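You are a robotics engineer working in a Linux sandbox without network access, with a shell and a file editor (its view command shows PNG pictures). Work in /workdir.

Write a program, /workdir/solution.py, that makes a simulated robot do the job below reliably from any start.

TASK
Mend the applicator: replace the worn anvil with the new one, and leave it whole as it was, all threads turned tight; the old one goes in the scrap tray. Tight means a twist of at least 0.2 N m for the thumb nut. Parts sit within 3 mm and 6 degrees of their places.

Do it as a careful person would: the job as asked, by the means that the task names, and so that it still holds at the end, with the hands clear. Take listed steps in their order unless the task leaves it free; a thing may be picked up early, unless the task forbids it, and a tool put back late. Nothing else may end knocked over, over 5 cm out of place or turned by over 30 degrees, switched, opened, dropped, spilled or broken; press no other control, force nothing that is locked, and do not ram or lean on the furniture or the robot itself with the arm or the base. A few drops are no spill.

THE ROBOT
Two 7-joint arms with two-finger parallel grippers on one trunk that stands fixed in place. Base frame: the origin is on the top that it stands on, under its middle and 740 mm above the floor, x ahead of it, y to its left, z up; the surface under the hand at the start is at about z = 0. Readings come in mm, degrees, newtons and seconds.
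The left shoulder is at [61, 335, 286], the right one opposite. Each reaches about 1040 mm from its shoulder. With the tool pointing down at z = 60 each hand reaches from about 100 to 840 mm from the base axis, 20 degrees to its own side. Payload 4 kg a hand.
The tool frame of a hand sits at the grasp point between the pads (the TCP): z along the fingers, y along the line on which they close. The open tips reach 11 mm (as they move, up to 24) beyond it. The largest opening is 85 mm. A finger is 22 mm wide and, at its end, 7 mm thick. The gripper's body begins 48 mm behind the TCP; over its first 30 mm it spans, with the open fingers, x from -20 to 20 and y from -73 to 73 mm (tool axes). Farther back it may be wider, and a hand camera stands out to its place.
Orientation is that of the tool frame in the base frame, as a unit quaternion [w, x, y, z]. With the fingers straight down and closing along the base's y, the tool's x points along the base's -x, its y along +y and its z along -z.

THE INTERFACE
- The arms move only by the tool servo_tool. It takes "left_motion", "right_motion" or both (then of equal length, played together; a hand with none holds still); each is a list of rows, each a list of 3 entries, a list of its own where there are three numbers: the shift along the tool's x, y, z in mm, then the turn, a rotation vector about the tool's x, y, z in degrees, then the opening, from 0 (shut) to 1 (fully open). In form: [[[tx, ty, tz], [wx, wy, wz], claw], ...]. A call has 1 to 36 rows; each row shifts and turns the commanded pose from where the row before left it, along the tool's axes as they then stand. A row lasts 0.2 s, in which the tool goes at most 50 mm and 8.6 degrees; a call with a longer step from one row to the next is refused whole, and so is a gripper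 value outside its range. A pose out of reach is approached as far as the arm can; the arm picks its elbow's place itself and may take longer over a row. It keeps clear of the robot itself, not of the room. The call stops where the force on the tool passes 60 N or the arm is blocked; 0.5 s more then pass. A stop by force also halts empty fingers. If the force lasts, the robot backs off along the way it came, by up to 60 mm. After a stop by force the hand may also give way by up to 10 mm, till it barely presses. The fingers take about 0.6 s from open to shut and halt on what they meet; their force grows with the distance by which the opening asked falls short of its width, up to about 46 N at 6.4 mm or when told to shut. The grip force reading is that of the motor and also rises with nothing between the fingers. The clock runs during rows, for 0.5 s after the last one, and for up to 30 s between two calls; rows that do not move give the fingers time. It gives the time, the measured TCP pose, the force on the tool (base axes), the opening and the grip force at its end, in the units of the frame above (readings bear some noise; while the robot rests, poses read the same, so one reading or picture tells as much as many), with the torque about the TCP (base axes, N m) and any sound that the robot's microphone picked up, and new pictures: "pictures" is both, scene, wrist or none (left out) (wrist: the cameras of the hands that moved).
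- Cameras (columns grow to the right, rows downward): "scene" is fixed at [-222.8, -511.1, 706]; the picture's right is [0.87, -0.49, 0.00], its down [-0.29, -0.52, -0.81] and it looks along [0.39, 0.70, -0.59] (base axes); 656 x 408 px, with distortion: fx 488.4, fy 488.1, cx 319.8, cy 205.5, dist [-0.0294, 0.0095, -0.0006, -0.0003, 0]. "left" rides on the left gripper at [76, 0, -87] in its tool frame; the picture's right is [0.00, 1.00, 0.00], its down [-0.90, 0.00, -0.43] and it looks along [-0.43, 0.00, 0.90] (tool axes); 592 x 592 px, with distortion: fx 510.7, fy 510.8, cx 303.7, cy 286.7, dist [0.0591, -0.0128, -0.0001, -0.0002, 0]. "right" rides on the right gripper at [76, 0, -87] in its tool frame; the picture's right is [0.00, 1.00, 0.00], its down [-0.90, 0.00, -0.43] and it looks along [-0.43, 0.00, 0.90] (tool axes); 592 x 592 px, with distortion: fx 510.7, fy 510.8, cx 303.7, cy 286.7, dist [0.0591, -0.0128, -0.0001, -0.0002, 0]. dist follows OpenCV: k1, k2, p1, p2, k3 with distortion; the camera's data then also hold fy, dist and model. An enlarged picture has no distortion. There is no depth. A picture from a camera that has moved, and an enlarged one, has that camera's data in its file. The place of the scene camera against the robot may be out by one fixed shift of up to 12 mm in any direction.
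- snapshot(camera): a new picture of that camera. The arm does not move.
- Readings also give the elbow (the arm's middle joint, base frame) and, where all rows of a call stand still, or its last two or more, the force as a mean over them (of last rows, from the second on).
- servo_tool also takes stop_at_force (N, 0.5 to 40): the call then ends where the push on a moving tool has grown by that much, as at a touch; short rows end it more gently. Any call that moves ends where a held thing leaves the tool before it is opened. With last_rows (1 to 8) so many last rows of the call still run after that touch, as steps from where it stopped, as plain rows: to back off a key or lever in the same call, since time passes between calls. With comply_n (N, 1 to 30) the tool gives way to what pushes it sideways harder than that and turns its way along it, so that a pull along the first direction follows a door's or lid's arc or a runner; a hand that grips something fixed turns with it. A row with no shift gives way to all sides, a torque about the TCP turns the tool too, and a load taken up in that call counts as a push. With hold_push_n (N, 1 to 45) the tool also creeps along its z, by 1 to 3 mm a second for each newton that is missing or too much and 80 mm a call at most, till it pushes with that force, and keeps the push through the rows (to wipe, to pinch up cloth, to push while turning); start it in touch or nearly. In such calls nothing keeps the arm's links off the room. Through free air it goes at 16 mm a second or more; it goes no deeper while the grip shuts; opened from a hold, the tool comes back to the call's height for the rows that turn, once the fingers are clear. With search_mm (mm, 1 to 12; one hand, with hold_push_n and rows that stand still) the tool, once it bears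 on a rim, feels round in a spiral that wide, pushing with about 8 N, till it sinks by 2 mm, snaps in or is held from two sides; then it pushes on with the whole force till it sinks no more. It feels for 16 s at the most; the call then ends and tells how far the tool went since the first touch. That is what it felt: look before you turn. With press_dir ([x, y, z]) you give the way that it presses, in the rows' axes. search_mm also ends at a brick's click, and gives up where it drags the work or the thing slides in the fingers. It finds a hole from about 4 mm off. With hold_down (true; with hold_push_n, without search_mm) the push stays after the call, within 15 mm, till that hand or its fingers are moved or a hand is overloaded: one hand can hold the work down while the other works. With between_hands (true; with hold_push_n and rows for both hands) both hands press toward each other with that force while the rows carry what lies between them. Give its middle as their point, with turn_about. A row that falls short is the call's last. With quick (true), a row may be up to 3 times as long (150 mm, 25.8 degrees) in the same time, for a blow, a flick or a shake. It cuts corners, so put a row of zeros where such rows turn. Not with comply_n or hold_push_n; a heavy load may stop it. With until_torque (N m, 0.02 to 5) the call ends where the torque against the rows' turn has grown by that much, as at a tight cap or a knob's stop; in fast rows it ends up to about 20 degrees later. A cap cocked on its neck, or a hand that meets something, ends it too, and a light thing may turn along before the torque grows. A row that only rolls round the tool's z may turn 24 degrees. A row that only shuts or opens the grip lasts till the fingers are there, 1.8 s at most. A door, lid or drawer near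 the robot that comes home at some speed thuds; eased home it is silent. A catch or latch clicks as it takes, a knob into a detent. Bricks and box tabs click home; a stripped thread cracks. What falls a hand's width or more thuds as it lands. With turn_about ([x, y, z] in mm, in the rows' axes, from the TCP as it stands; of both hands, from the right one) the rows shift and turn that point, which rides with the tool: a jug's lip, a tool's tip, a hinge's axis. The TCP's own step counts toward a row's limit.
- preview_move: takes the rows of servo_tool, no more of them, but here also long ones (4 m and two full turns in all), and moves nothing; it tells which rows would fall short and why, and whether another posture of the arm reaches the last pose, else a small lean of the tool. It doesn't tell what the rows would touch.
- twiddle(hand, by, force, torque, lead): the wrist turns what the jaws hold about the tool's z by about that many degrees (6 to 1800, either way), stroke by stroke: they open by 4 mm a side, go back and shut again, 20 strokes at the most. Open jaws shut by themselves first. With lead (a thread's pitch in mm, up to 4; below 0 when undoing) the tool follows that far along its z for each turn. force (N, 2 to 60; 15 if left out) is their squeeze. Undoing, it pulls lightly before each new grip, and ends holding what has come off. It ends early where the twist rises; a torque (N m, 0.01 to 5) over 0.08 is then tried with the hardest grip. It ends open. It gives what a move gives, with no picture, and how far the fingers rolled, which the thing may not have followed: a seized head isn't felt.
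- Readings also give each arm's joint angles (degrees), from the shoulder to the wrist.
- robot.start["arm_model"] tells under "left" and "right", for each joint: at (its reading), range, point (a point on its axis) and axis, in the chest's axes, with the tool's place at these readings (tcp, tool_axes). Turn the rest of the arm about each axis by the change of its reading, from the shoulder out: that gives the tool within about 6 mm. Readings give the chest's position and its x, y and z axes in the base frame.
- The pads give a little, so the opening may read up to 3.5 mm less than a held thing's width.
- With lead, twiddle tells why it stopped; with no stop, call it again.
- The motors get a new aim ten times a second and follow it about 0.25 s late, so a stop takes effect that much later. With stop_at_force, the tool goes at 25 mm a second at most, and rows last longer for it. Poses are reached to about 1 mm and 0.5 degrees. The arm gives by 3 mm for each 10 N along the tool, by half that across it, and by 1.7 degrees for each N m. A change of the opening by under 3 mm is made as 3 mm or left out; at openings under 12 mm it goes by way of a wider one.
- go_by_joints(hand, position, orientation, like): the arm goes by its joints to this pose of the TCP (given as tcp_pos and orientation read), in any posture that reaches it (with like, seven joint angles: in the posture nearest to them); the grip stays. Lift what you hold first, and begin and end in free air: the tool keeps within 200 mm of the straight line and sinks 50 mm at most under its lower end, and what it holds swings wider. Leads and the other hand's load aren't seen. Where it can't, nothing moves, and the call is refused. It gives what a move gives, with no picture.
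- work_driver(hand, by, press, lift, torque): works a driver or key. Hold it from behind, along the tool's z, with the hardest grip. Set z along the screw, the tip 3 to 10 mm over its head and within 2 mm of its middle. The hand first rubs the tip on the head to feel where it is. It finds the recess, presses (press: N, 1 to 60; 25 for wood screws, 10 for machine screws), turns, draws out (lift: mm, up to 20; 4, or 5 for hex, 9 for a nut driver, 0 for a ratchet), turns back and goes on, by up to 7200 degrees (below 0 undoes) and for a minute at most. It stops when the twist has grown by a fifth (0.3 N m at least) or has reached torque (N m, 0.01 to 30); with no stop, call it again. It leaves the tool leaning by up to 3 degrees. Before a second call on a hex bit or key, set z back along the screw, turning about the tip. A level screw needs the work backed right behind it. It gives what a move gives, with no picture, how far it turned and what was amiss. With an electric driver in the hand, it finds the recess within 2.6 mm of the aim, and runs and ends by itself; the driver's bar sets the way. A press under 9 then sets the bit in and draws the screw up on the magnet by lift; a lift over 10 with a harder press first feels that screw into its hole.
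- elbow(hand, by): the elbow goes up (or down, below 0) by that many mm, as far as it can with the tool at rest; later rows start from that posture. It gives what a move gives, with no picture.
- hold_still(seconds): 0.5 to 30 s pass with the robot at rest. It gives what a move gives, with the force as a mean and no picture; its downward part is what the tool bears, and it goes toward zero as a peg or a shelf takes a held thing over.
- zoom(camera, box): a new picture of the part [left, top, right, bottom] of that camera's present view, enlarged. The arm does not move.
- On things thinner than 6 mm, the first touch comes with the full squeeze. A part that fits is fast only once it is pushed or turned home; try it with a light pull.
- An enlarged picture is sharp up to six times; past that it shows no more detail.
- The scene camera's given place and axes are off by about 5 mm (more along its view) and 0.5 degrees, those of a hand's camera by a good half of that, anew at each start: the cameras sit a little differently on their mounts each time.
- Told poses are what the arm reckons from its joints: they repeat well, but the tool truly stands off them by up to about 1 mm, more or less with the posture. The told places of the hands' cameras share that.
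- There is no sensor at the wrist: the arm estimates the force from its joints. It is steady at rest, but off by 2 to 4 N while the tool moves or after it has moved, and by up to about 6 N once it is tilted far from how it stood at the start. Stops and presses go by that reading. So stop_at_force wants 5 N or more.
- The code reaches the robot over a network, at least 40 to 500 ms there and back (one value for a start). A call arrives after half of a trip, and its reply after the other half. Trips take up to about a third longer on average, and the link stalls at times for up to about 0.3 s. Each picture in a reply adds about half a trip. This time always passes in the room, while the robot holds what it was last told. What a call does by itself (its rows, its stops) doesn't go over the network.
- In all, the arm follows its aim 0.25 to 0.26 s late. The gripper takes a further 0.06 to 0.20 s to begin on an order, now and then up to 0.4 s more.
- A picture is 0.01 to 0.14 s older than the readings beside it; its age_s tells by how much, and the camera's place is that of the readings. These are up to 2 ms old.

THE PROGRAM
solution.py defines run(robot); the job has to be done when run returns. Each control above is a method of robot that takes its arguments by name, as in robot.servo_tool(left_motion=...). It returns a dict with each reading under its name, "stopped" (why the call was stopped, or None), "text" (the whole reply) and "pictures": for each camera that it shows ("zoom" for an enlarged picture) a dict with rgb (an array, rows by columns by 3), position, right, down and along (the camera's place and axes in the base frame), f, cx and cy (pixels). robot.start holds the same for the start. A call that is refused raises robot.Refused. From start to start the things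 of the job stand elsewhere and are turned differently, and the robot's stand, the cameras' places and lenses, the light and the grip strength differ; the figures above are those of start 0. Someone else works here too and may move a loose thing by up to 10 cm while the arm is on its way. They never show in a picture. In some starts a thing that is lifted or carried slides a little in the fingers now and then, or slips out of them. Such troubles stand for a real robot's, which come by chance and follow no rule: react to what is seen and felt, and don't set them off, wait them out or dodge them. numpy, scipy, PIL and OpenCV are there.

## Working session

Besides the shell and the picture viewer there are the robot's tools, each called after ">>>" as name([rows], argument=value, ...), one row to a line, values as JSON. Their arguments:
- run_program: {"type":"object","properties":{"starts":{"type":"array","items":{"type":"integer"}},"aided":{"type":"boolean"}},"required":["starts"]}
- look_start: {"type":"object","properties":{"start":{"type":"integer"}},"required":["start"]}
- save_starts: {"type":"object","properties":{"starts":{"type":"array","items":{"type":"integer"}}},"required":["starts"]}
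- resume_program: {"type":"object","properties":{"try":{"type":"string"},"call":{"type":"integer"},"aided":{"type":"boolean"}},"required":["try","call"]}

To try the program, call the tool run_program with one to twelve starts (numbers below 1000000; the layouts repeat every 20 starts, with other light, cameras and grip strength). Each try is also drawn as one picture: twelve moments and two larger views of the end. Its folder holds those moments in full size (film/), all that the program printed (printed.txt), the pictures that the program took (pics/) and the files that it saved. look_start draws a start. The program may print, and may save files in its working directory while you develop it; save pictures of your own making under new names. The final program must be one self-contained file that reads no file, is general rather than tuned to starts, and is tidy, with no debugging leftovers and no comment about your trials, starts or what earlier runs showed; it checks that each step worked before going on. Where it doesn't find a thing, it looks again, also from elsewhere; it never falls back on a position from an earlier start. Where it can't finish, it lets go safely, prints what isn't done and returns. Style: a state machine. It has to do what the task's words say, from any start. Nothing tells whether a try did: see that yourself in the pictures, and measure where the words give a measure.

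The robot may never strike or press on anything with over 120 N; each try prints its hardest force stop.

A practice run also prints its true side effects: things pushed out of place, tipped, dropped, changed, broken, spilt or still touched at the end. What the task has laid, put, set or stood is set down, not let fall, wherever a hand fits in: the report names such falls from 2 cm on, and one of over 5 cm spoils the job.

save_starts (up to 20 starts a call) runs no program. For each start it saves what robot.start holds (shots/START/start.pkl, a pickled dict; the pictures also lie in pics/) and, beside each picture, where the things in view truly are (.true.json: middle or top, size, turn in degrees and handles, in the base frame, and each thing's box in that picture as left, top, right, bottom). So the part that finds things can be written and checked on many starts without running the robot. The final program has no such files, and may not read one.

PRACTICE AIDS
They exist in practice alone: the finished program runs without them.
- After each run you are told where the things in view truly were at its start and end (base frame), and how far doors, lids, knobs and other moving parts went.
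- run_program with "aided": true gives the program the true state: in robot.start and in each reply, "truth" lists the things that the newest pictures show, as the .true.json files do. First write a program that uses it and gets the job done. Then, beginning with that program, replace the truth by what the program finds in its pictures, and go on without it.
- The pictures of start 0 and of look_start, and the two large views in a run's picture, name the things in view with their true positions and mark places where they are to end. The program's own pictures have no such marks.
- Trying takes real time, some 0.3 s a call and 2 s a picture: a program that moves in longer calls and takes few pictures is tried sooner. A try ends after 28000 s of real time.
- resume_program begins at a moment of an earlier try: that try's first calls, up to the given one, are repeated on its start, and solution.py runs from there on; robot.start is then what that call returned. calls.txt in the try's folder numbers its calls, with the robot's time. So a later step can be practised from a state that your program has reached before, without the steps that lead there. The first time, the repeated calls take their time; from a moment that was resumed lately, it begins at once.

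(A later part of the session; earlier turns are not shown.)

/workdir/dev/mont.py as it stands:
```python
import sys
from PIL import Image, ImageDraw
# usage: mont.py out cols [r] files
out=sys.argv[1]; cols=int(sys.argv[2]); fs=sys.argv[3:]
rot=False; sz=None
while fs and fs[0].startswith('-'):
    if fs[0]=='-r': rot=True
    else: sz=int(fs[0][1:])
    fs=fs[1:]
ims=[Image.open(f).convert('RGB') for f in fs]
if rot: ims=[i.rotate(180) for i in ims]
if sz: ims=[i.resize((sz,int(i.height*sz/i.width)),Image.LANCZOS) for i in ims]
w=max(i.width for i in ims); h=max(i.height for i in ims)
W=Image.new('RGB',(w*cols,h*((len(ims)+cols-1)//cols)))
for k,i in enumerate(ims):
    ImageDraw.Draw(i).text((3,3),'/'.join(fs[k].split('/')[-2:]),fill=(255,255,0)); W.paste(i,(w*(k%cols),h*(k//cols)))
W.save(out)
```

```bash
cd /workdir; cat solution.py | tail -80; cat dev/tri.py; cat shots/0/pics/000_right.true.json | head -80; ls shots/0 shots/0/pics
```

```text
        return np.array(s.last[h + '_tcp_pos']), qR(s.last[h + '_orientation'])
    def rows(s, h, p1, R1, claw=None, step=45, turn=8):
        p0, R0 = s.cmd[h]
        claw = s.claw[h] if claw is None else claw
        rv = Rot.from_matrix(R0.T @ R1).as_rotvec()
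        n = max(1, int(np.ceil(max(np.linalg.norm(p1 - p0) / step, np.degrees(np.linalg.norm(rv)) / turn))))
        out = []; R = R0
        for i in range(n):
            out.append([list(map(float, R.T @ (p1 - p0) / n)), list(map(float, np.degrees(rv) / n)), float(claw)])
            R = R @ Rot.from_rotvec(rv / n).as_matrix()
        return out
    def show(s, tag, h='right'):
        q, Q = s.pose(h); L = s.last
        print(tag, q, 'yaw %.1f' % np.degrees(np.arctan2(-Q[1,0], -Q[0,0])), 'z', np.degrees(Q[:2,2]), 'F', L[h + '_wrist_force'], 'T', L[h + '_wrist_torque'], 'w', L[h + '_gripper_width'], L[h + '_finger_force'], 'j', np.round(L[h + '_joint angles']).astype(int), 'stop', L['stopped'], 't', L['time'])
        extra = [l for l in L['text'].split('\n') if not l.startswith(('stopped in', 'left_', 'right_', 'time', 'chest', 'right joints', 'left joints'))]
        if extra: print('   TEXT', extra)
    def go(s, p=None, R=None, claw=None, h='right', step=45, turn=8, **kw):
        p0, R0 = s.cmd[h]
        p = p0 if p is None else np.array(p, float); R = R0 if R is None else R
        rows = s.rows(h, p, R, claw, step, turn)
        if claw is not None: s.claw[h] = claw
        for i in range(0, len(rows), 36):
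            s.last = s.r.servo_tool(**{h + '_motion': rows[i:i + 36]}, **kw)
            if s.last['stopped']: break
        q, Q = s.pose(h)
        s.cmd[h] = (p, R)
        if s.last['stopped'] or np.linalg.norm(q - p) > 4: s.cmd[h] = (q, Q)
        s.show('go', h)
        if s.last['stopped'] and 'stop_at_force' not in kw or np.linalg.norm(q - p) > 8 and not s.last['stopped']: raise RuntimeError('stop')
        return s.last
    def by(s, d, h='right', **kw): return s.go(s.cmd[h][0] + np.array(d, float), h=h, **kw)
    def grip(s, w, h='right'): return s.go(claw=w / 85, h=h)
    def call(s, name, h='right', **kw):
        s.last = getattr(s.r, name)(**kw); s.cmd[h] = s.pose(h); s.show(f'{name} {kw}', h); return s.last
    def truth(s, *names):
        r = s.r.snapshot(camera='right')
        for t in r.get('truth', []):
            if t['name'] in names: print('   TRUE', t['name'], t['centre'], t['yaw'], t['tilt'], t['foot_top_z'])
    def snap(s, name, cam='right'):
        r = s.r.snapshot(camera=cam); s.save(name, r); return r
    def zoom(s, name, box, cam='right'):
        r = s.r.zoom(camera=cam, box=[int(v) for v in box]); s.save(name, r); return r
    def zoomat(s, name, P, half, cam='right'):
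        p, R = s.pose(cam); c = R.T @ (np.array(P, float) - p) - [76, 0, -87]
        z = c @ [-0.4314, 0, 0.9022]; u = 303.7 + 510.7 * c[1] / z; v = 286.7 + 510.7 * (c @ [-0.9022, 0, -0.4314]) / z
        k = min(295, max(50, 510 * half / z)); u = np.clip(u, k, 591 - k); v = np.clip(v, k, 591 - k)
        return s.zoom(name, [u - k, v - k, u + k, v + k], cam)
    def save(s, name, r):
        pickle.dump({**dict(r), 'last': {k: v for k, v in s.last.items() if k != 'pictures'}}, open(name + '.pkl', 'wb'))
        for c, p in r['pictures'].items():
            cv2.imwrite(f'{name}_{c}.png', p['rgb'][..., ::-1])
    def look_pose(s, target, dist, yaw, lean):
        R = down(yaw, lean)
        along = R @ np.array([-0.4314, 0, 0.9022])
        return np.array(target) - dist * along - R @ np.array([76, 0, -87.]), R
    def view(s, name, T, dist, yaw, lean, half):
        p, R = s.look_pose(T, dist, yaw, lean)
        t = s.r.preview_move(right_motion=s.rows('right', p, R)[:36])['text']
        if 'every' not in t: print('SKIP', name, t); return
        s.go(p, R); s.go(); s.zoomat(name, T, half)
def run(robot):
    b = Bot(robot)
    p = b.cmd['right'][0]
    b.go([p[0], p[1], 360])
    b.go([210, 90, 340], down(0)); b.go(); tr = b.snap('sC')['truth']
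    b.go([210, 50, 340], down(-90)); b.go(); tr += b.snap('sA')['truth']
    b.go([200, 170, 340], down(-175)); b.go(); tr += b.snap('sB')['truth']
    F = np.array([t['centre'] for t in tr if t['name'] == 'applicator frame'][0]) * [1, 1, 0]
    A = [t['centre'] for t in tr if t['name'] == 'new anvil']
    if A: b.zoomat('anvil_far', A[0], 45)
    b.view('c0', F + [0, 0, 55], 290, -180, 0, 110)
    b.view('c1', F + [0, 0, 55], 290, -100, 0, 110)
    b.view('c2', F + [0, 0, 55], 290, 10, 0, 110)
    b.go([200, 60, 300], down(-120), claw=26/85); b.go(); b.zoom('f26', [150, 280, 450, 580])
    b.grip(0); b.zoom('f0', [150, 280, 450, 580]); b.grip(85)
    if A:
        A = np.array(A[0])
        b.view('a0', A, 300, -175, 0, 40)
        b.view('a1', A, 300, -235, 0, 40)
        b.view('a2', A, 300, -125, 0, 40)
import pickle, numpy as np
def cam(f):
    r=pickle.load(open(f,'rb')); p=list(r['pictures'].values())[0]; return p
def ray(p,u,v,rot=True):
    if rot: u=591-u; v=591-v
    d=p['right']*(u-p['cx'])/p['f']+p['down']*(v-p['cy'])/p['f']+p['along']; return p['position'],d/np.linalg.norm(d)
def tri(obs):
    A=np.zeros((3,3)); b=np.zeros(3); rs=[ray(*o) for o in obs]
    for o,d in rs:
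        M=np.eye(3)-np.outer(d,d); A+=M; b+=M@o
    x=np.linalg.solve(A,b); return np.round(x,1),[round(float(np.linalg.norm(np.cross(x-o,d))),1) for o,d in rs]
def onz(p,u,v,z,rot=True):
    o,d=ray(p,u,v,rot); return np.round(o+d*(z-o[2])/d[2],1)
{"time_s": 0.0, "things": [{"name": "anvil keeper", "centre": [168.0, 200.0, 45.0], "size": [135.0, 32.0, 10.0], "yaw": -90.0, "tilt": 0, "foot_top_z": [40.0, 50.0]}, {"name": "terminal guide", "centre": [168.0, 200.0, 54.0], "size": [135.0, 32.0, 8.0], "yaw": -90.0, "tilt": 0, "foot_top_z": [50.0, 58.0]}, {"name": "applicator ram", "centre": [197.0, 200.0, 92.0], "size": [38.0, 74.0, 92.0], "yaw": -90.0, "tilt": 0, "foot_top_z": [46.0, 138.0]}, {"name": "thumb nut", "centre": [168.0, 254.0, 68.0], "size": [26.0, 26.0, 21.0], "yaw": -90.0, "tilt": 0, "foot_top_z": [58.0, 79.0]}, {"name": "thumb nut", "centre": [168.0, 146.0, 68.0], "size": [26.0, 26.0, 21.0], "yaw": -90.0, "tilt": 0, "foot_top_z": [58.0, 79.0]}, {"name": "worn anvil", "centre": [168.0, 200.0, 50.0], "size": [24.0, 16.0, 43.0], "yaw": -90.0, "tilt": 0, "foot_top_z": [28.0, 71.0]}, {"name": "scrap tray", "top": [170.0, -120.0, 6.0], "size": [122.0, 92.0], "yaw": -90.0}, {"name": "leaflet", "centre": [485.0, 89.0, 133.0], "size": [420.0, 193.0, 265.0], "yaw": -81.0, "tilt": 0, "foot_top_z": [0.0, 265.0], "box": [2, 110, 617, 600]}, {"name": "applicator frame", "centre": [190.0, 200.0, 53.0], "size": [160.0, 110.0, 90.0], "yaw": -90.0, "tilt": 0, "foot_top_z": [8.0, 98.0]}, {"name": "scrap tray", "centre": [170.0, -120.0, 20.0], "size": [150.0, 120.0, 40.0], "yaw": -90.0, "tilt": 0, "foot_top_z": [0.0, 40.0]}]}shots/0:
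pics
start.pkl

shots/0/pics:
000_left.json
000_left.png
000_left.true.json
000_right.json
000_right.png
000_right.true.json
000_scene.json
000_scene.png
000_scene.true.json
```

```bash
cd /workdir; python dev/mont.py pics/m.png 3 -r -500 runs/009_start20/s{C,A,B}_right.png runs/009_start23/s{C,A,B}_right.png runs/009_start25/s{C,A,B}_right.png; python dev/mont.py pics/m2.png 3 -r -500 runs/009_start20/c{0,1,2}_zoom.png runs/009_start23/c{0,1,2}_zoom.png runs/009_start25/c{0,1,2}_zoom.png
```

```text
(no output)
```

View /workdir/pics/m.png

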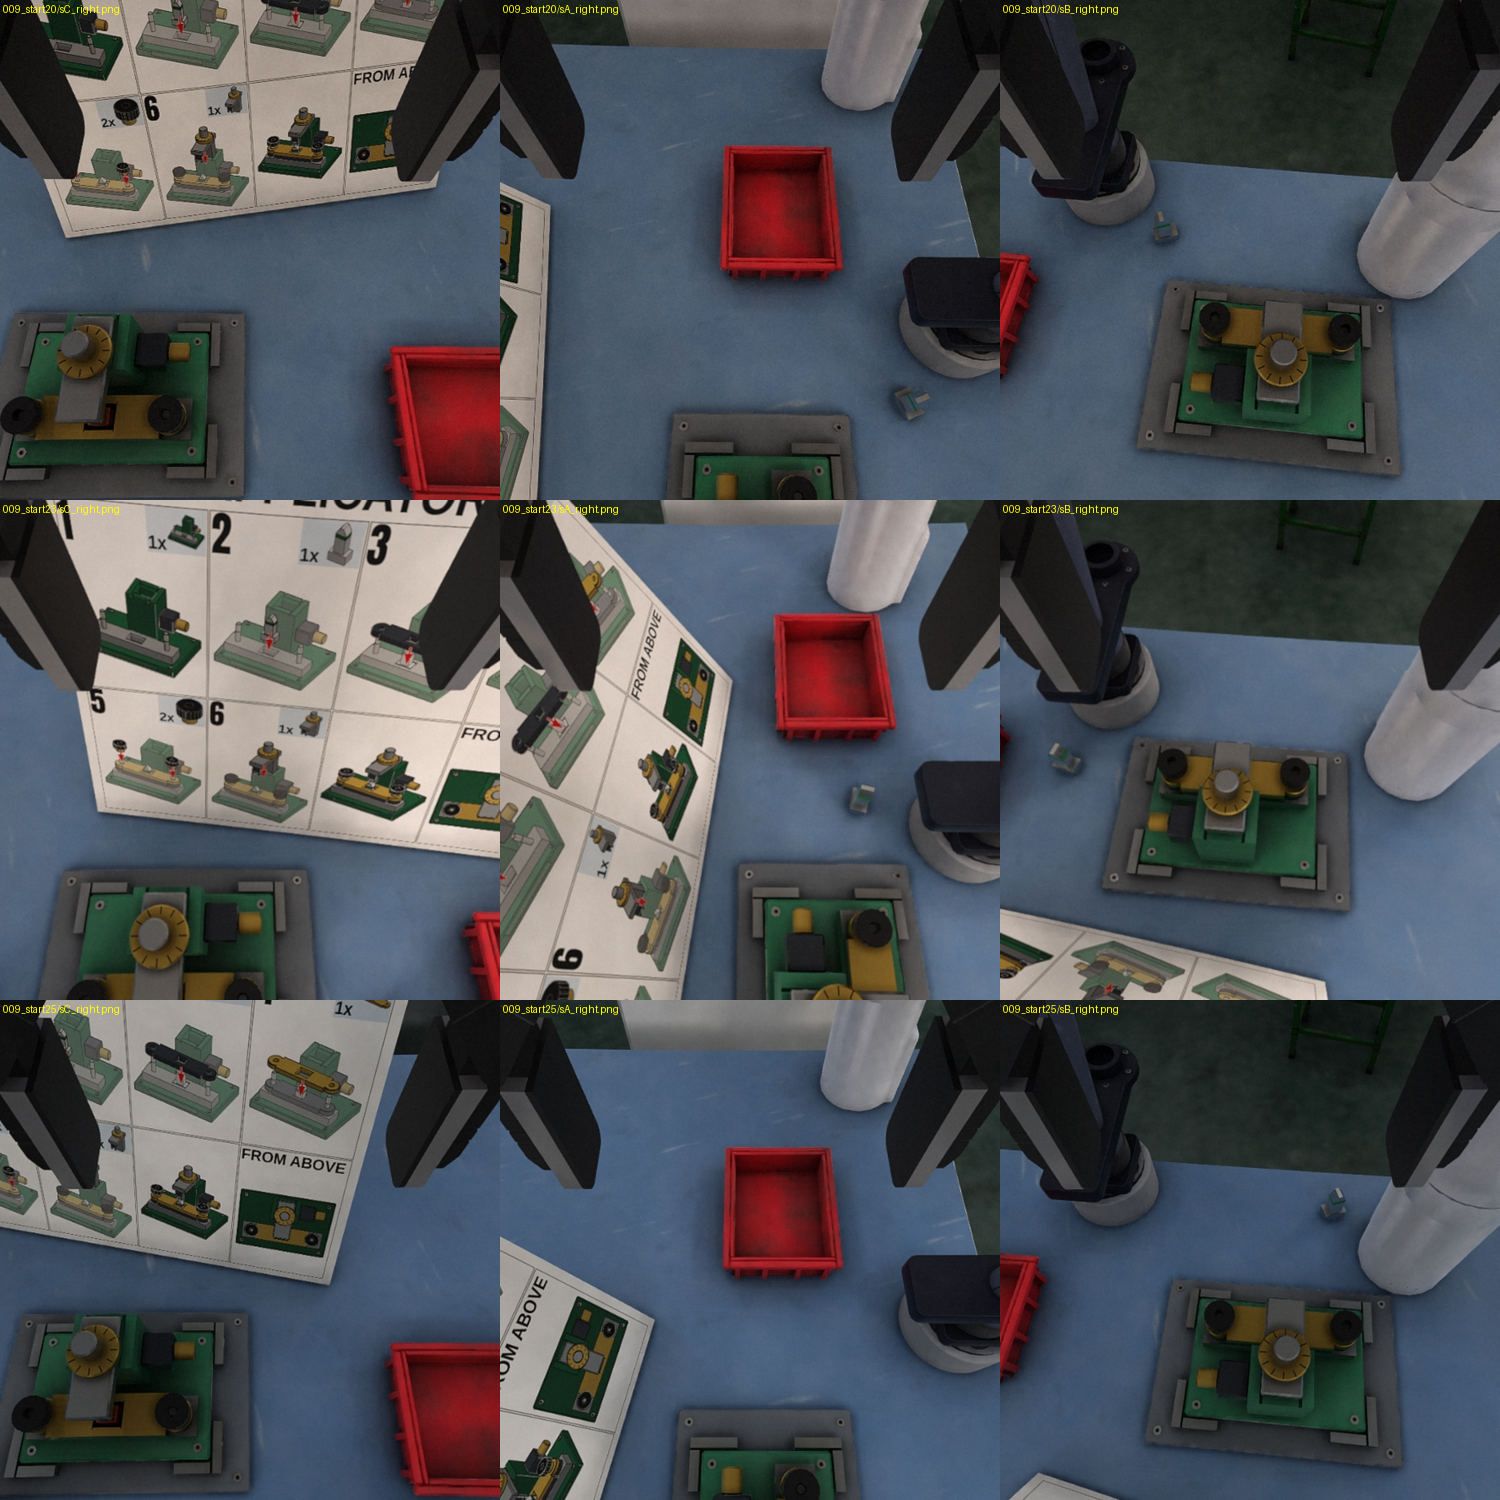

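View /workdir/pics/m2.png

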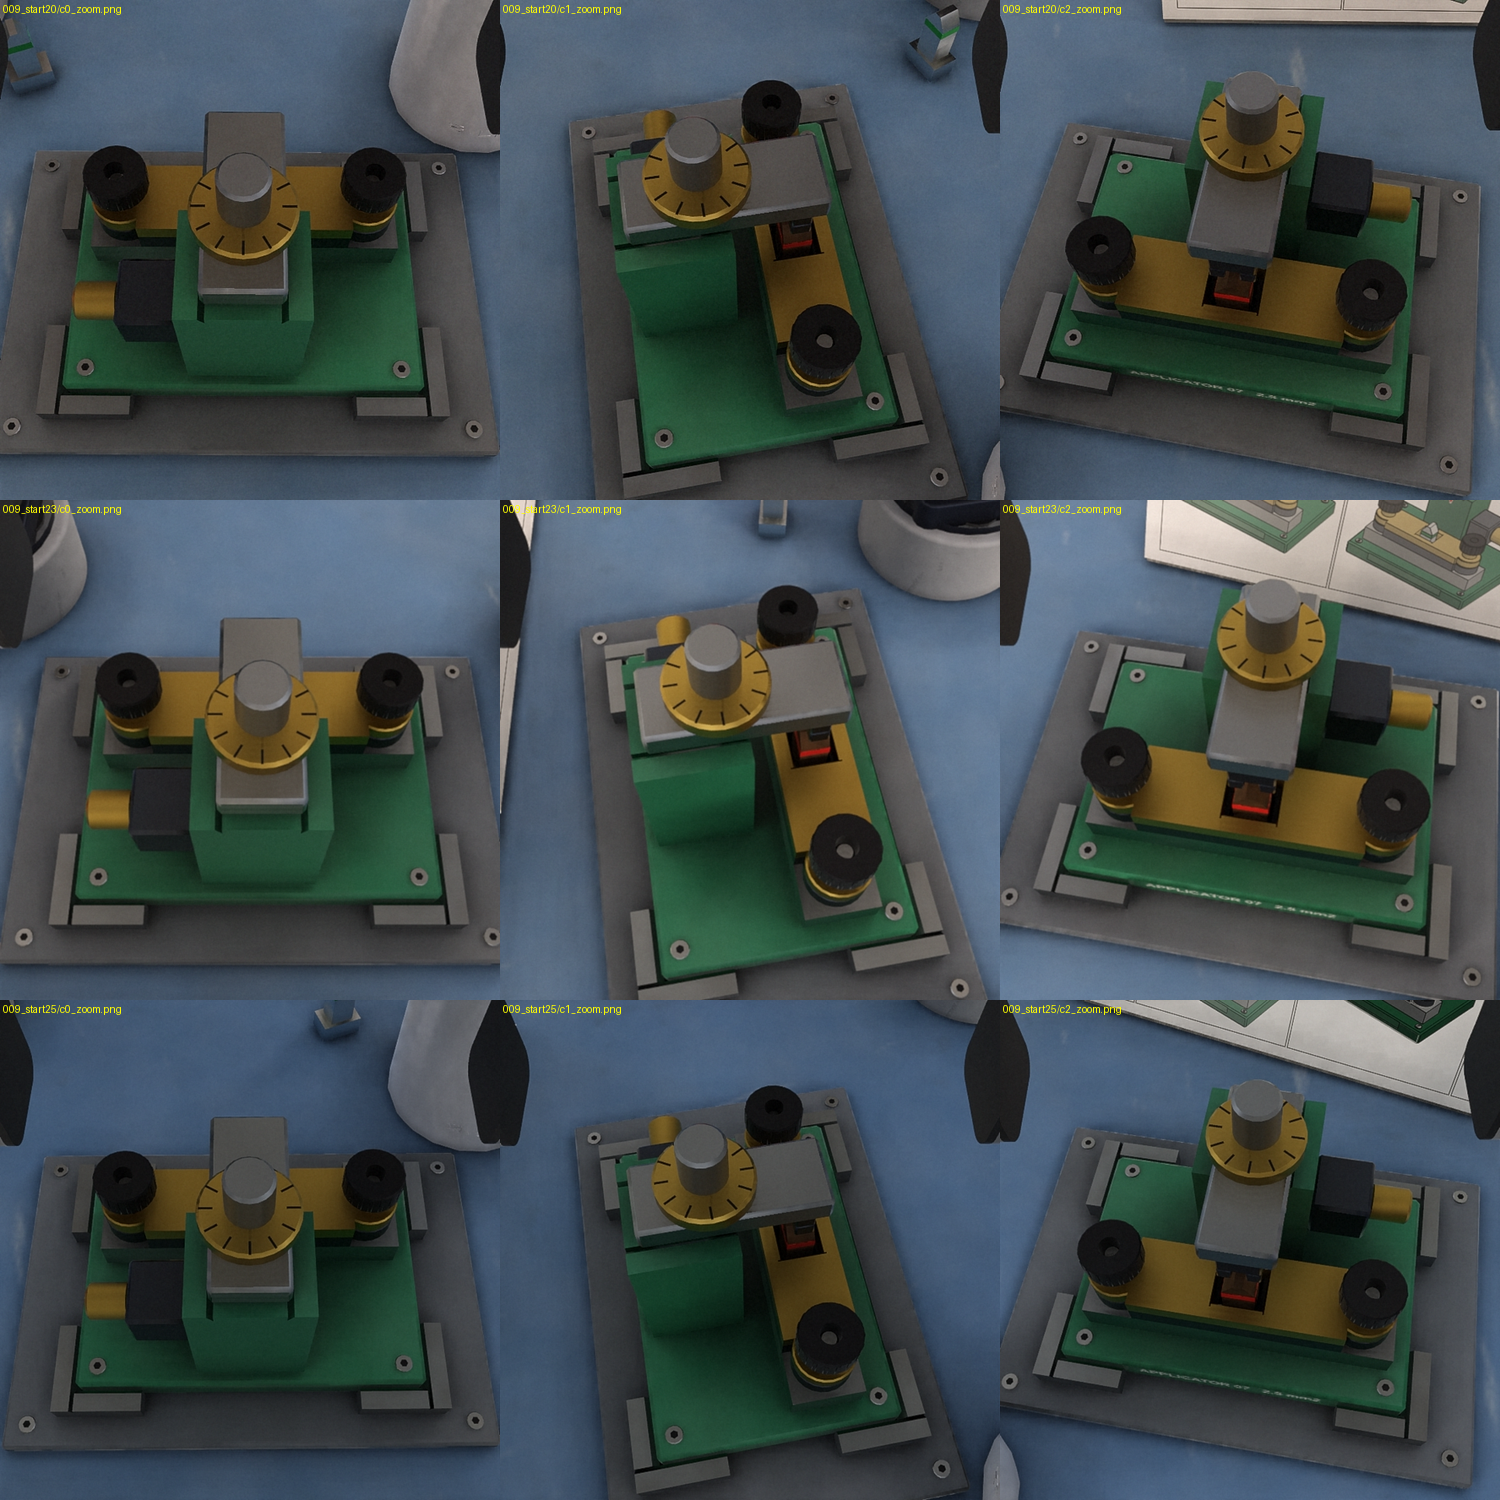

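```bash
cd /workdir; python dev/mont.py pics/m.png 6 -r -250 $(for s in 20 21 22 23 24 25 26 27 28 29 30 31; do for n in anvil_far a0 a1; do f=runs/009_start$s/${n}_zoom.png; [ -f $f ] && echo $f; done; done); python dev/mont.py pics/m2.png 4 -r -380 runs/009_start2{0,3}/f{26,0}_zoom.png runs/008_start0/empty{0,1,2,3,4,5}_zoom.png runs/008_start0/platesv{0,1}_zoom.png
```

```text
(no output)
```

View /workdir/pics/m.png

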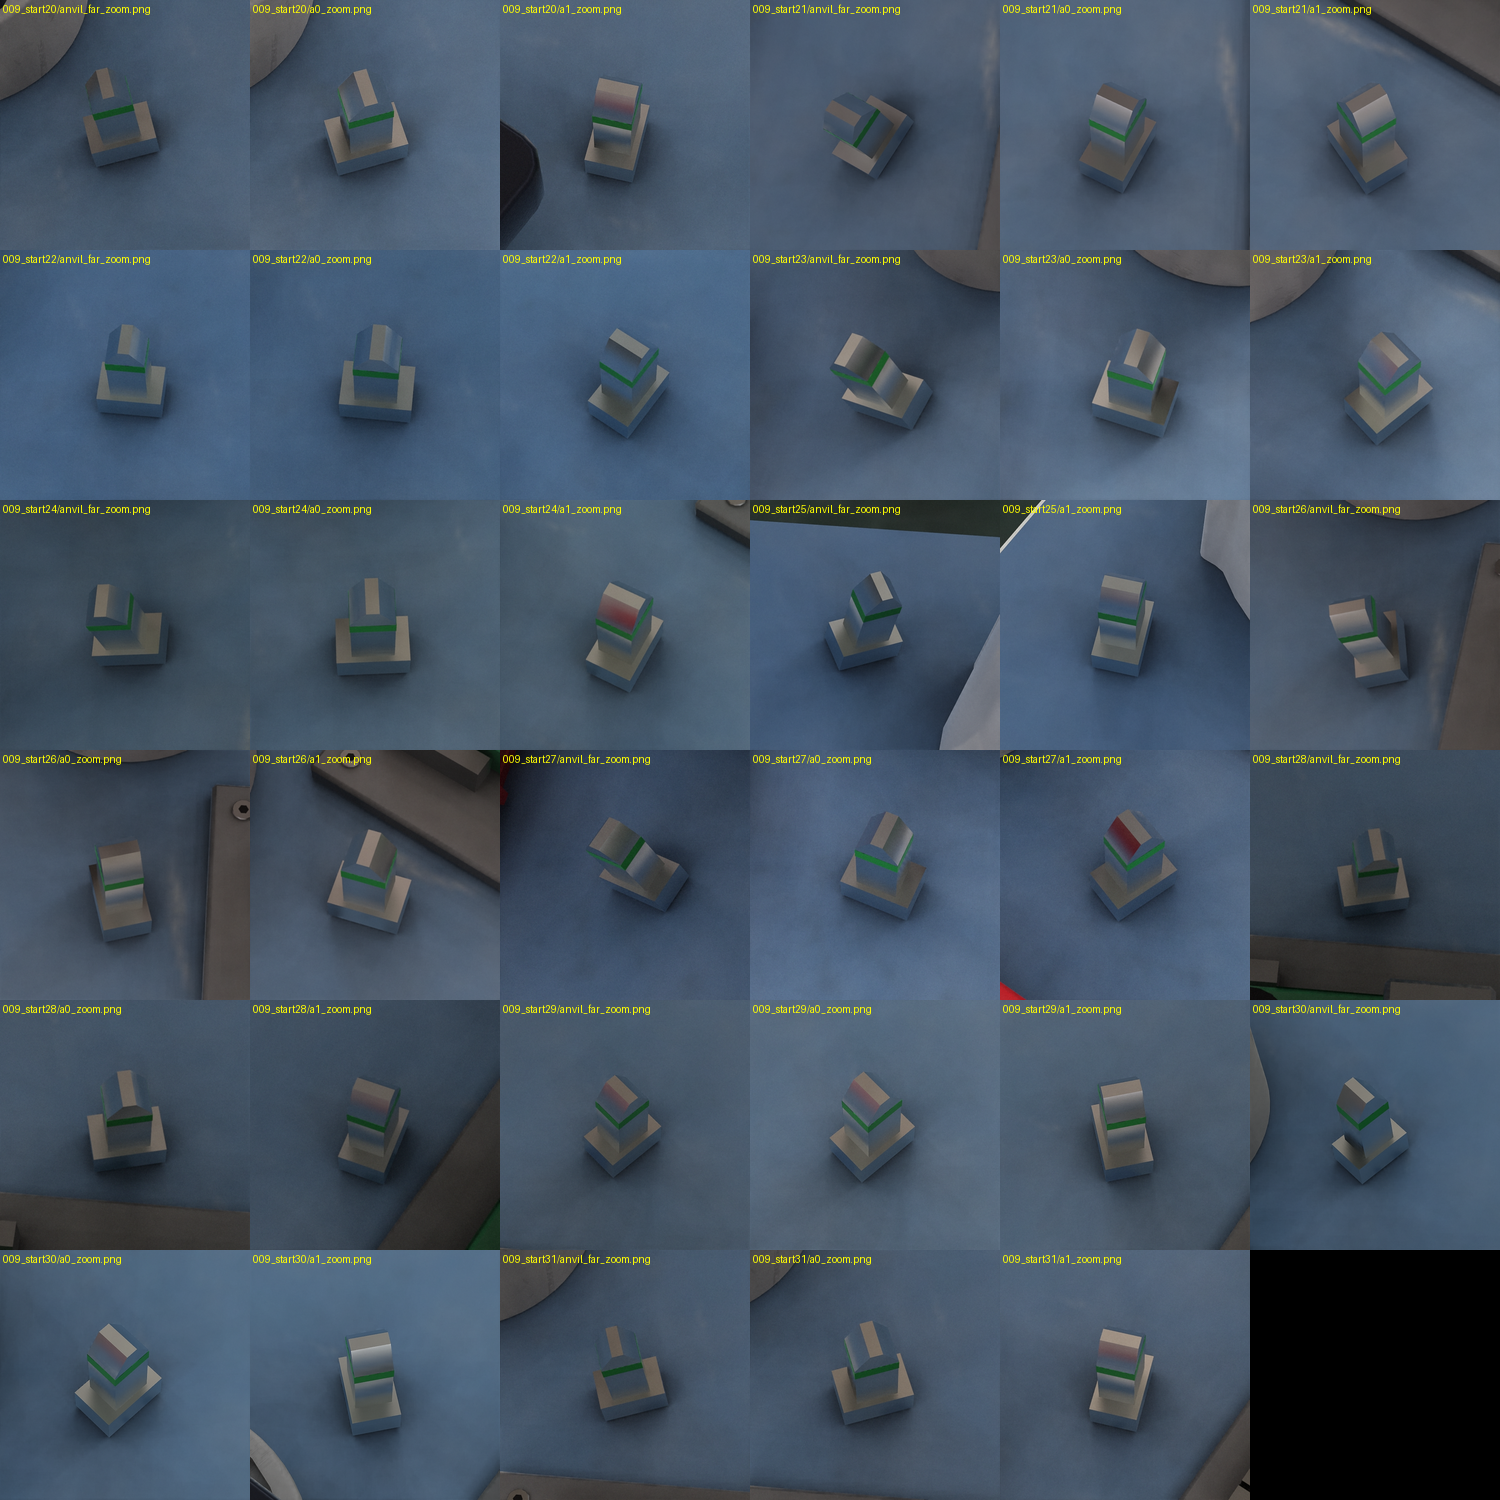

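View /workdir/pics/m2.png

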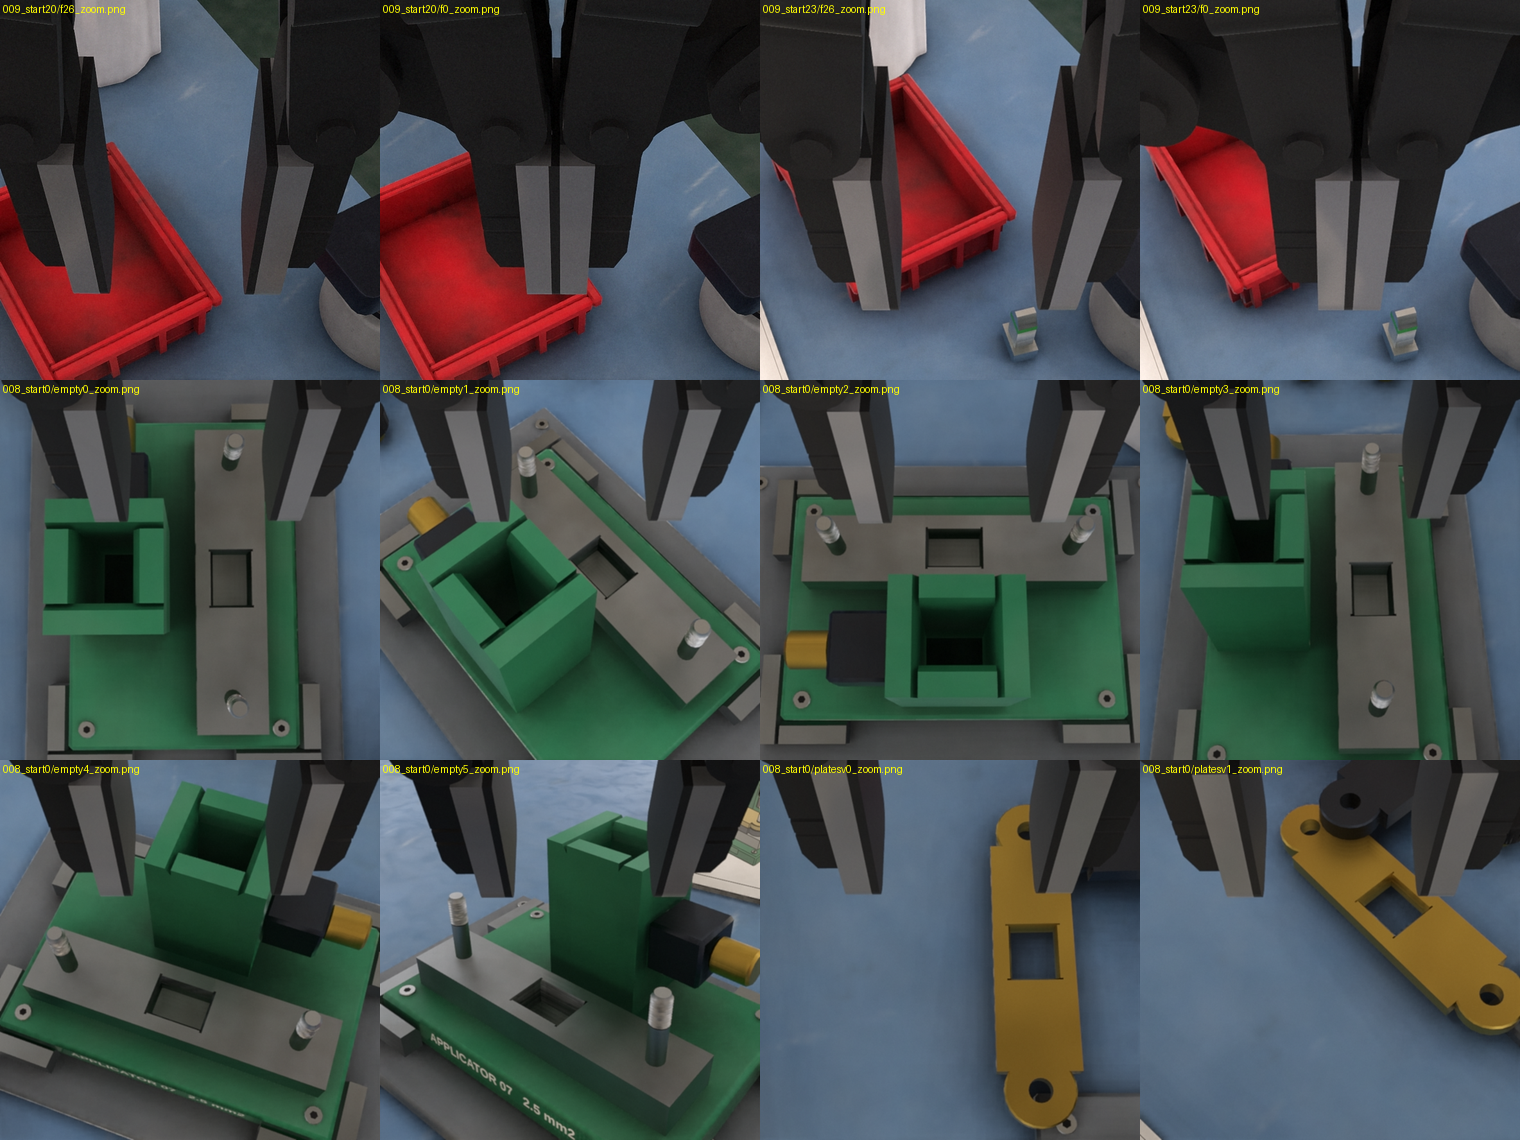

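```bash
cd /workdir; cat > dev/layouts.py <<'E'
import json,glob,numpy as np,cv2
def things(s):
    T={}
    for f in glob.glob(f'/workdir/shots/{s}/pics/*.true.json'):
        for t in json.load(open(f))['things']:
            if 'centre' in t: T.setdefault(t['name'],t)
    return T
if __name__=='__main__':
    W=np.full((4*380,5*300,3),255,np.uint8)
    for s in range(20):
        T=things(s); im=np.full((380,300,3),255,np.uint8); k=0.4
        P=lambda x,y:(int((x+100)*k),int((500-y)*k))
        def rect(t,c,size=None):
            a=np.radians(t['yaw']); sx,sy=size or t['size'][:2]; u=np.array([np.cos(a),np.sin(a)]); v=np.array([-u[1],u[0]]); C=np.array(t['centre'][:2])
            cv2.polylines(im,[np.array([P(*(C+i*sx/2*u+j*sy/2*v)) for i,j in((1,1),(1,-1),(-1,-1),(-1,1))])],True,c,1)
        for n,c in(('applicator frame',(0,140,0)),('scrap tray',(0,0,255)),('leaflet',(0,0,0)),('new anvil',(255,0,0))):
            if n in T: rect(T[n],c)
        rect(T['applicator frame'],(128,128,128),(215,165))
        for c,r in(((0,0),55),((60,330),46),((60,-330),46)): cv2.circle(im,P(*c),int(r*k),(0,0,0),1)
        cv2.circle(im,P(60,-330),int(320*k),(200,200,0),1); cv2.circle(im,P(60,-330),int(700*k),(200,200,0),1)
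        cv2.putText(im,str(s),(5,15),0,.5,(0,0,0)); cv2.rectangle(im,(0,0),(299,379),(200,200,200))
        W[s//5*380:s//5*380+380,s%5*300:s%5*300+300]=im
        print(s,T['applicator frame']['centre'][:2],T['leaflet']['centre'][:2],T['leaflet']['yaw'],T.get('new anvil',{}).get('centre'),T.get('new anvil',{}).get('yaw'))
    cv2.imwrite('/workdir/pics/m.png',W)
E
python dev/layouts.py; python - <<'E'
import pickle
r=pickle.load(open('/workdir/shots/0/start.pkl','rb'))
print(r.keys()); print(r['arm_model']['right']); print({k:(v if k!='rgb' else 0) for k,v in r['pictures']['right'].items()})
E
tail -c 2500 runs/008_start0/printed.txt | cut -c1-200
```

```text
0 [190.0, 200.0] [485.0, 89.0] -81.0 None None
1 [190.0, 200.0] [449.0, 239.0] -103.0 [193.0, 40.0, 22.0] -22.0
2 [190.0, 200.0] [457.0, 202.0] -81.0 None None
dict_keys(['stopped', 'text', 'time', 'left_tcp_pos', 'left_orientation', 'left_wrist_force', 'left_wrist_torque', 'left_gripper_width', 'left_finger_force', 'left_joint angles', 'left_elbow', 'right_tcp_pos', 'right_orientation', 'right_wrist_force', 'right_wrist_torque', 'right_gripper_width', 'right_finger_force', 'right_joint angles', 'right_elbow', 'chest position', 'chest axes', 'pictures', 'arm_model'])
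{'at': [52.03, 24.99, 2.72, 66.34, -1.16, 88.66, 130.44], 'range': [[-175.0, 175.0], [-126.0, 126.0], [-175.0, 175.0], [2.0, 145.0], [-175.0, 175.0], [-117.0, 117.0], [-175.0, 175.0]], 'point': [[60.0, -330.0, -128.3], [64.2, -333.3, 0.0], [124.0, -267.1, 190.7], [173.8, -192.9, 381.3], [304.1, -30.2, 376.4], [372.7, 50.4, 374.0], [372.6, 50.7, 206.5]], 'axis': [[0.0, 0.0, 1.0], [-0.7884, 0.6152, 0.0], [-0.26, -0.3331, -0.9063], [-0.761, 0.6484, -0.02], [-0.6487, -0.7607, 0.0228], [-0.7609, 0.6489, 0.0002], [-0.0002, -0.0006, 1.0]], 'slides': [False, False, False, False, False, False, False], 'tcp': [372.7, 50.7, 64.5], 'tool_axes': [[-1.0, 0.0003, -0.0002], [0.0003, 1.0, 0.0006], [0.0002, 0.0006, -1.0]]}
{'position': array([296.6,  50.1, 436.2]), 'right': array([1.e-03, 1.e+00, 6.e-04]), 'down': array([ 0.9022, -0.0012,  0.4314]), 'along': array([ 0.4314,  0.    , -0.9022]), 'f': 510.7, 'cx': 303.7, 'cy': 286.7, 'fy': 510.8, 'dist': array([ 0.0591, -0.0128, -0.0001, -0.0002,  0.    ]), 'model': 'radial', 'age_s': 0.098, 'rgb': 0}
.8 194.8] yaw 20.0 z [0.32 0.17] F [0.0, -0.1, 0.0] T [0.22, 0.02, 0.08] w 30.0 0.0 j [ 48  53 -69  78  49  82  85] stop None t 399.5
go [112.4 137.  159.9] yaw 40.1 z [22.04 18.64] F [-0.1, -0.2, -1.2] T [-0.03, -0.16, 0.1] w 30.0 0.0 j [ 59  40 -62 115  78  66  58] stop None t 401.9
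go [112.3 137.3 160. ] yaw 40.1 z [22.08 18.54] F [-0.6, -0.4, -1.2] T [-0.01, -0.22, 0.07] w 30.0 0.0 j [ 59  40 -62 115  77  66  58] stop None t 402.8
real 311.3215444087982
go [201.8  99.5 200.8] yaw -90.3 z [-0.08  0.24] F [0.1, 0.0, -0.6] T [-0.05, 0.11, 0.16] w 30.0 0.1 j [ 40  34 -51  94  29  66  -8] stop None t 407.2
go [201.9 -15.7 150.5] yaw -90.2 z [0.08 0.24] F [-0.4, 0.2, 0.8] T [0.02, 0.16, 0.07] w 30.0 0.1 j [ 26  27 -54 118  29  49  -6] stop None t 408.4
go [201.8 -15.1  45.5] yaw -90.2 z [-0.08  0.08] F [0.8, -0.4, 2.0] T [0.07, 0.29, 0.2] w 30.0 0.2 j [ 39  38 -38 124  45  32 -20] stop None t 409.7
go [199.8 -14.7  46.1] yaw -90.2 z [-0.08  0.08] F [-2.6, 0.2, 4.8] T [0.1, 0.26, 0.07] w 14.0 45.8 j [ 39  38 -38 124  45  32 -20] stop None t 411.2
go [201.3 -16.5 154.6] yaw -90.2 z [0.   0.16] F [0.1, -0.1, -3.1] T [-0.21, 0.13, 0.14] w 14.0 45.6 j [ 25  27 -54 117  29  50  -6] stop None t 412.5
go [169.3 199.4 151.4] yaw -0.0 z [0.11 0.23] F [0.5, -0.4, -2.9] T [0.07, 0.1, 0.1] w 14.0 46.3 j [ 48  55 -65  79  50  76  66] stop None t 415.7
go [169.9 200.8 106.6] yaw -0.0 z [0.11 0.11] F [-0.8, -0.4, -2.0] T [0.04, 0.02, 0.25] w 14.0 45.4 j [ 48  59 -63  81  54  72  64] stop stopped in row 2 (right hand): the force on the tool passed its
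   TEXT ['stops so far: 1, the hardest at 60 N']
Traceback (most recent call last):
  File "solution.py", line 129, in run
    b.go(F + [-22, 0, 150], down(0)); b.go(F + [-22, 0, 90]); b.zoom('anvil_in', [100, 100, 500, 500])
                                      ~~~~^^^^^^^^^^^^^^^^^^
  File "solution.py", line 48, in go
    if s.last['stopped'] and 'stop_at_force' not in kw or np.linalg.norm(q - p) > 8 and not s.last['stopped']: raise RuntimeError('stop')
                                                                                                               ^^^^^^^^^^^^^^^^^^^^^^^^^^
RuntimeError: stopTraceback (most recent call last):
  File "/workdir/dev/layouts.py", line 18, in <module>
    rect(T['applicator frame'],(128,128,128),(215,165))
         ~^^^^^^^^^^^^^^^^^^^^
KeyError: 'applicator frame'
```

View /workdir/pics/m.png

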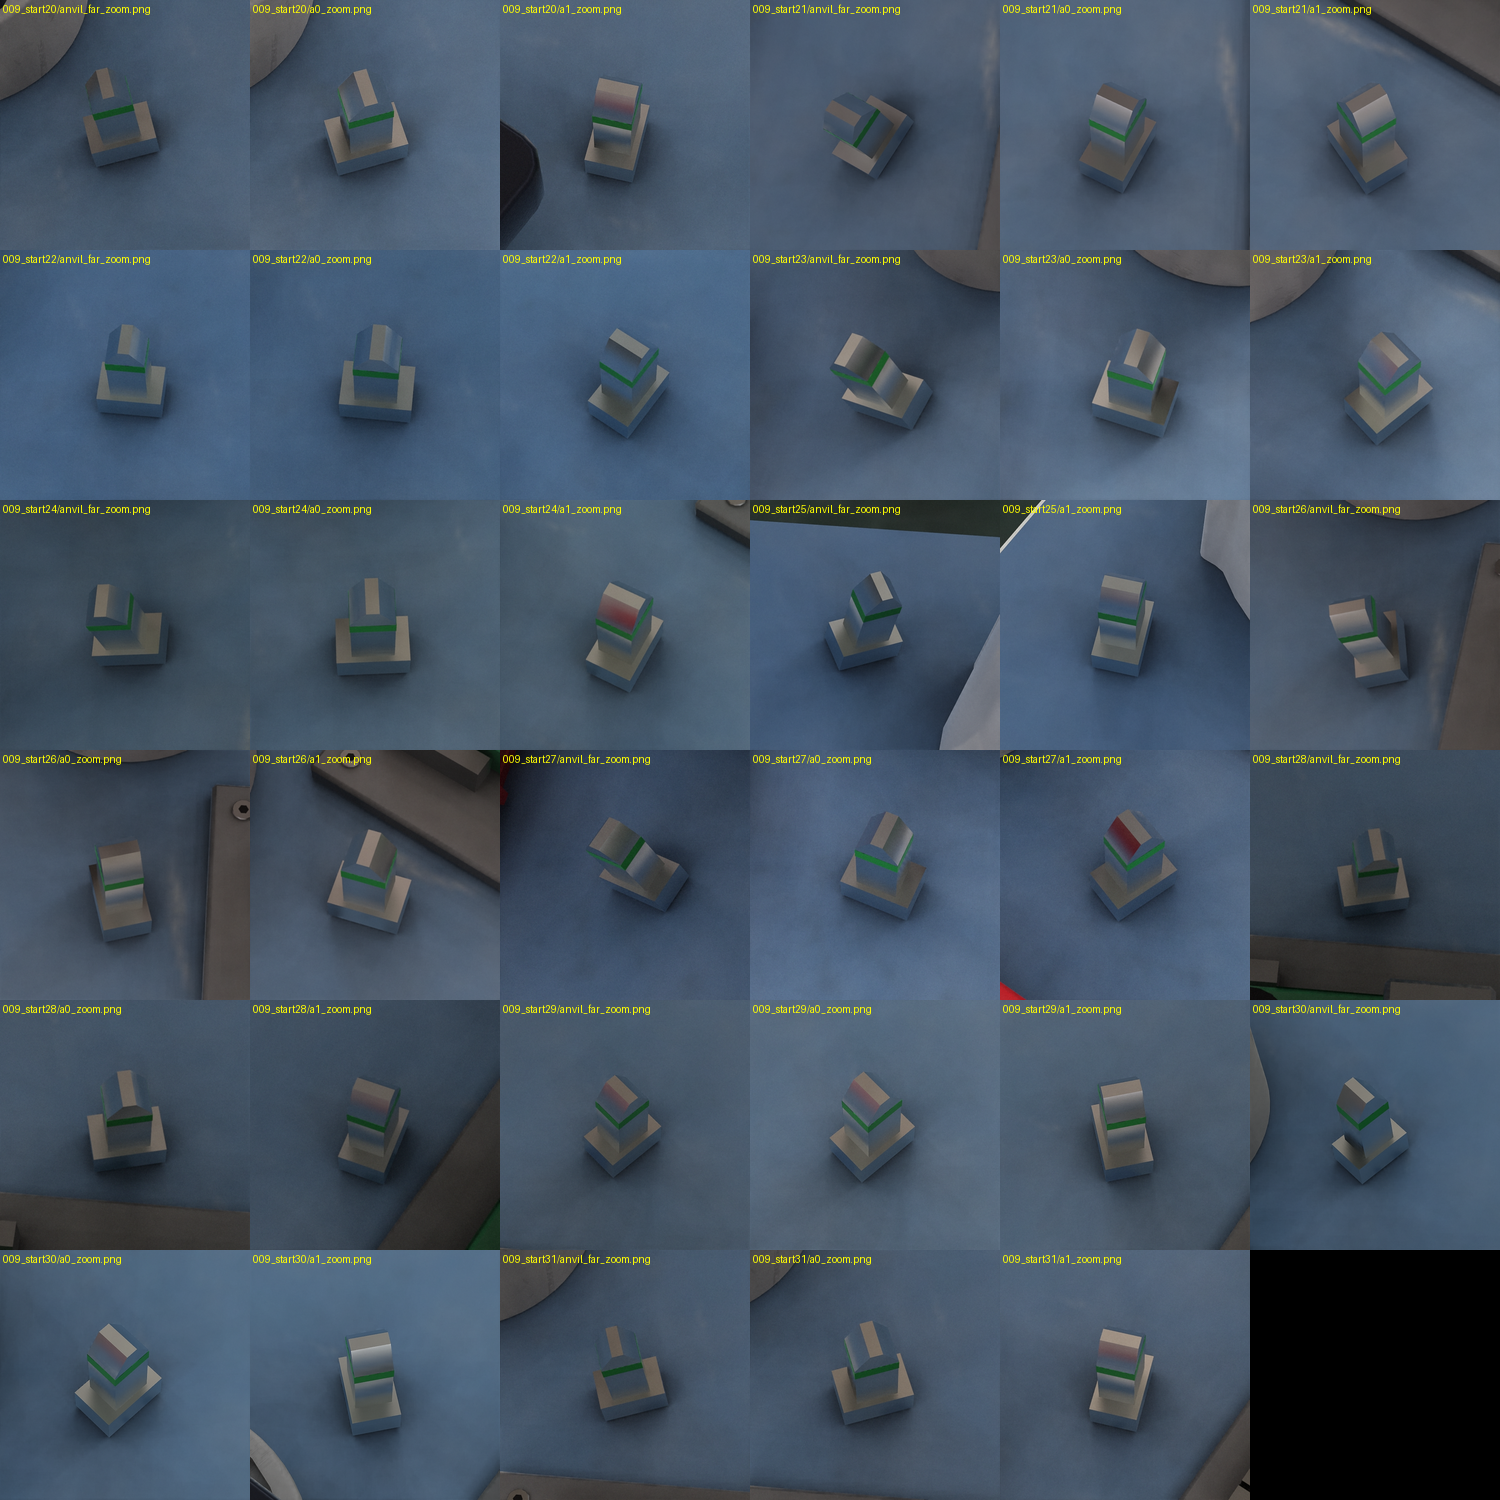

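```bash
cd /workdir; python - <<'E'
import re
s=open('dev/layouts.py').read()
s=s.replace("    return T\n","""    import pickle,os
    for n in ('sA','sB','sC'):
        f=f'/workdir/runs/009_start{s+20}/{n}.pkl'
        if os.path.exists(f):
            for t in pickle.load(open(f,'rb'))['truth']:
                if 'centre' in t: T.setdefault(t['name'],t)
    if 'applicator frame' not in T and 'scrap tray' in T: T['applicator frame']=dict(centre=list(np.array(T['scrap tray']['centre'])+[20,320,33]),yaw=-90,size=[160,110,90])
    if 'scrap tray' not in T: T['scrap tray']=dict(centre=list(np.array(T['applicator frame']['centre'])-[20,320,33]),yaw=-90,size=[150,120,40])
    return T
""").replace("print(s,T['applicator frame']['centre'][:2]","print(s,np.array(T['applicator frame']['centre'][:2])")
open('dev/layouts.py','w').write(s)
E
python dev/layouts.py && cp pics/m.png pics/layouts.png
```

```text
0 [190. 200.] [485.0, 89.0] -81.0 [56.0, 75.0, 22.0] -68.0
1 [190. 200.] [449.0, 239.0] -103.0 [193.0, 40.0, 22.0] -22.0
2 [190. 200.] [457.0, 202.0] -81.0 [45.0, 119.0, 22.0] 90.0
3 [140. 150.] [348.0, 21.0] -97.0 [98.0, -27.0, 22.0] -104.0
4 [190. 200.] [445.0, 296.0] -95.0 [122.0, 26.0, 22.0] -82.0
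5 [190. 200.] [436.0, 186.0] -101.0 [12.0, 255.0, 22.0] -69.0
6 [140. 150.] [444.0, 212.0] -99.0 [107.0, 6.0, 22.0] 17.0
7 [ 90. 150.] [332.0, 264.0] -76.0 [114.0, -35.0, 22.0] -109.0
8 [190. 200.] [413.0, 109.0] -94.0 [88.0, 181.0, 22.0] -76.0
9 [190. 200.] [494.0, 332.0] -98.0 [62.0, 157.0, 22.0] -43.0
10 [140. 150.] [341.0, 279.0] -93.0 [10.0, 93.0, 22.0] -41.0
11 [190. 150.] [393.0, 187.0] -93.0 [73.0, 79.0, 22.0] -69.0
12 [190. 200.] [478.0, 141.0] -78.0 [234.0, 23.0, 22.0] -69.0
13 [140. 150.] [390.0, 65.0] -104.0 [38.0, 177.0, 22.0] 73.0Traceback (most recent call last):
  File "/workdir/dev/layouts.py", line 19, in <module>
    T=things(s); im=np.full((380,300,3),255,np.uint8); k=0.4
  File "/workdir/dev/layouts.py", line 14, in things
    if 'scrap tray' not in T: T['scrap tray']=dict(centre=list(np.array(T['applicator frame']['centre'])-[20,320,33]),yaw=-90,size=[150,120,40])
                                                                        ~^^^^^^^^^^^^^^^^^^^^
KeyError: 'applicator frame'
```

View /workdir/pics/layouts.png

```text
The path /workdir/pics/layouts.png does not exist. Please provide a valid path.
```

```bash
cd /workdir; sed -i "s/^        print(tag, q, /        log(tag, q, /; s/if extra: print(/if extra: log(/; s/: print('SKIP'/: log('SKIP'/; s/names: print('   TRUE'/names: log('   TRUE'/" dev/base.py solution.py; for f in dev/base.py solution.py; do sed -i "0,/^def qR/s//def log(*a):\n    with open('log.txt', 'a') as f: print(*a, file=f)\ndef qR/" $f; done; head -12 solution.py; grep -c "print(" solution.py
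```

```text
import numpy as np, cv2, pickle, time
from scipy.spatial.transform import Rotation as Rot
np.set_printoptions(suppress=True, precision=2, linewidth=200)
def log(*a):
    with open('log.txt', 'a') as f: print(*a, file=f)
def qR(q):
    return Rot.from_quat([q[1], q[2], q[3], q[0]]).as_matrix()
def Rq(R):
    x, y, z, w = Rot.from_matrix(R).as_quat()
    return [float(w), float(x), float(y), float(z)]
def Rz(a): return Rot.from_euler('z', a, degrees=True).as_matrix()
DOWN = np.diag([-1., 1, -1])
1
```

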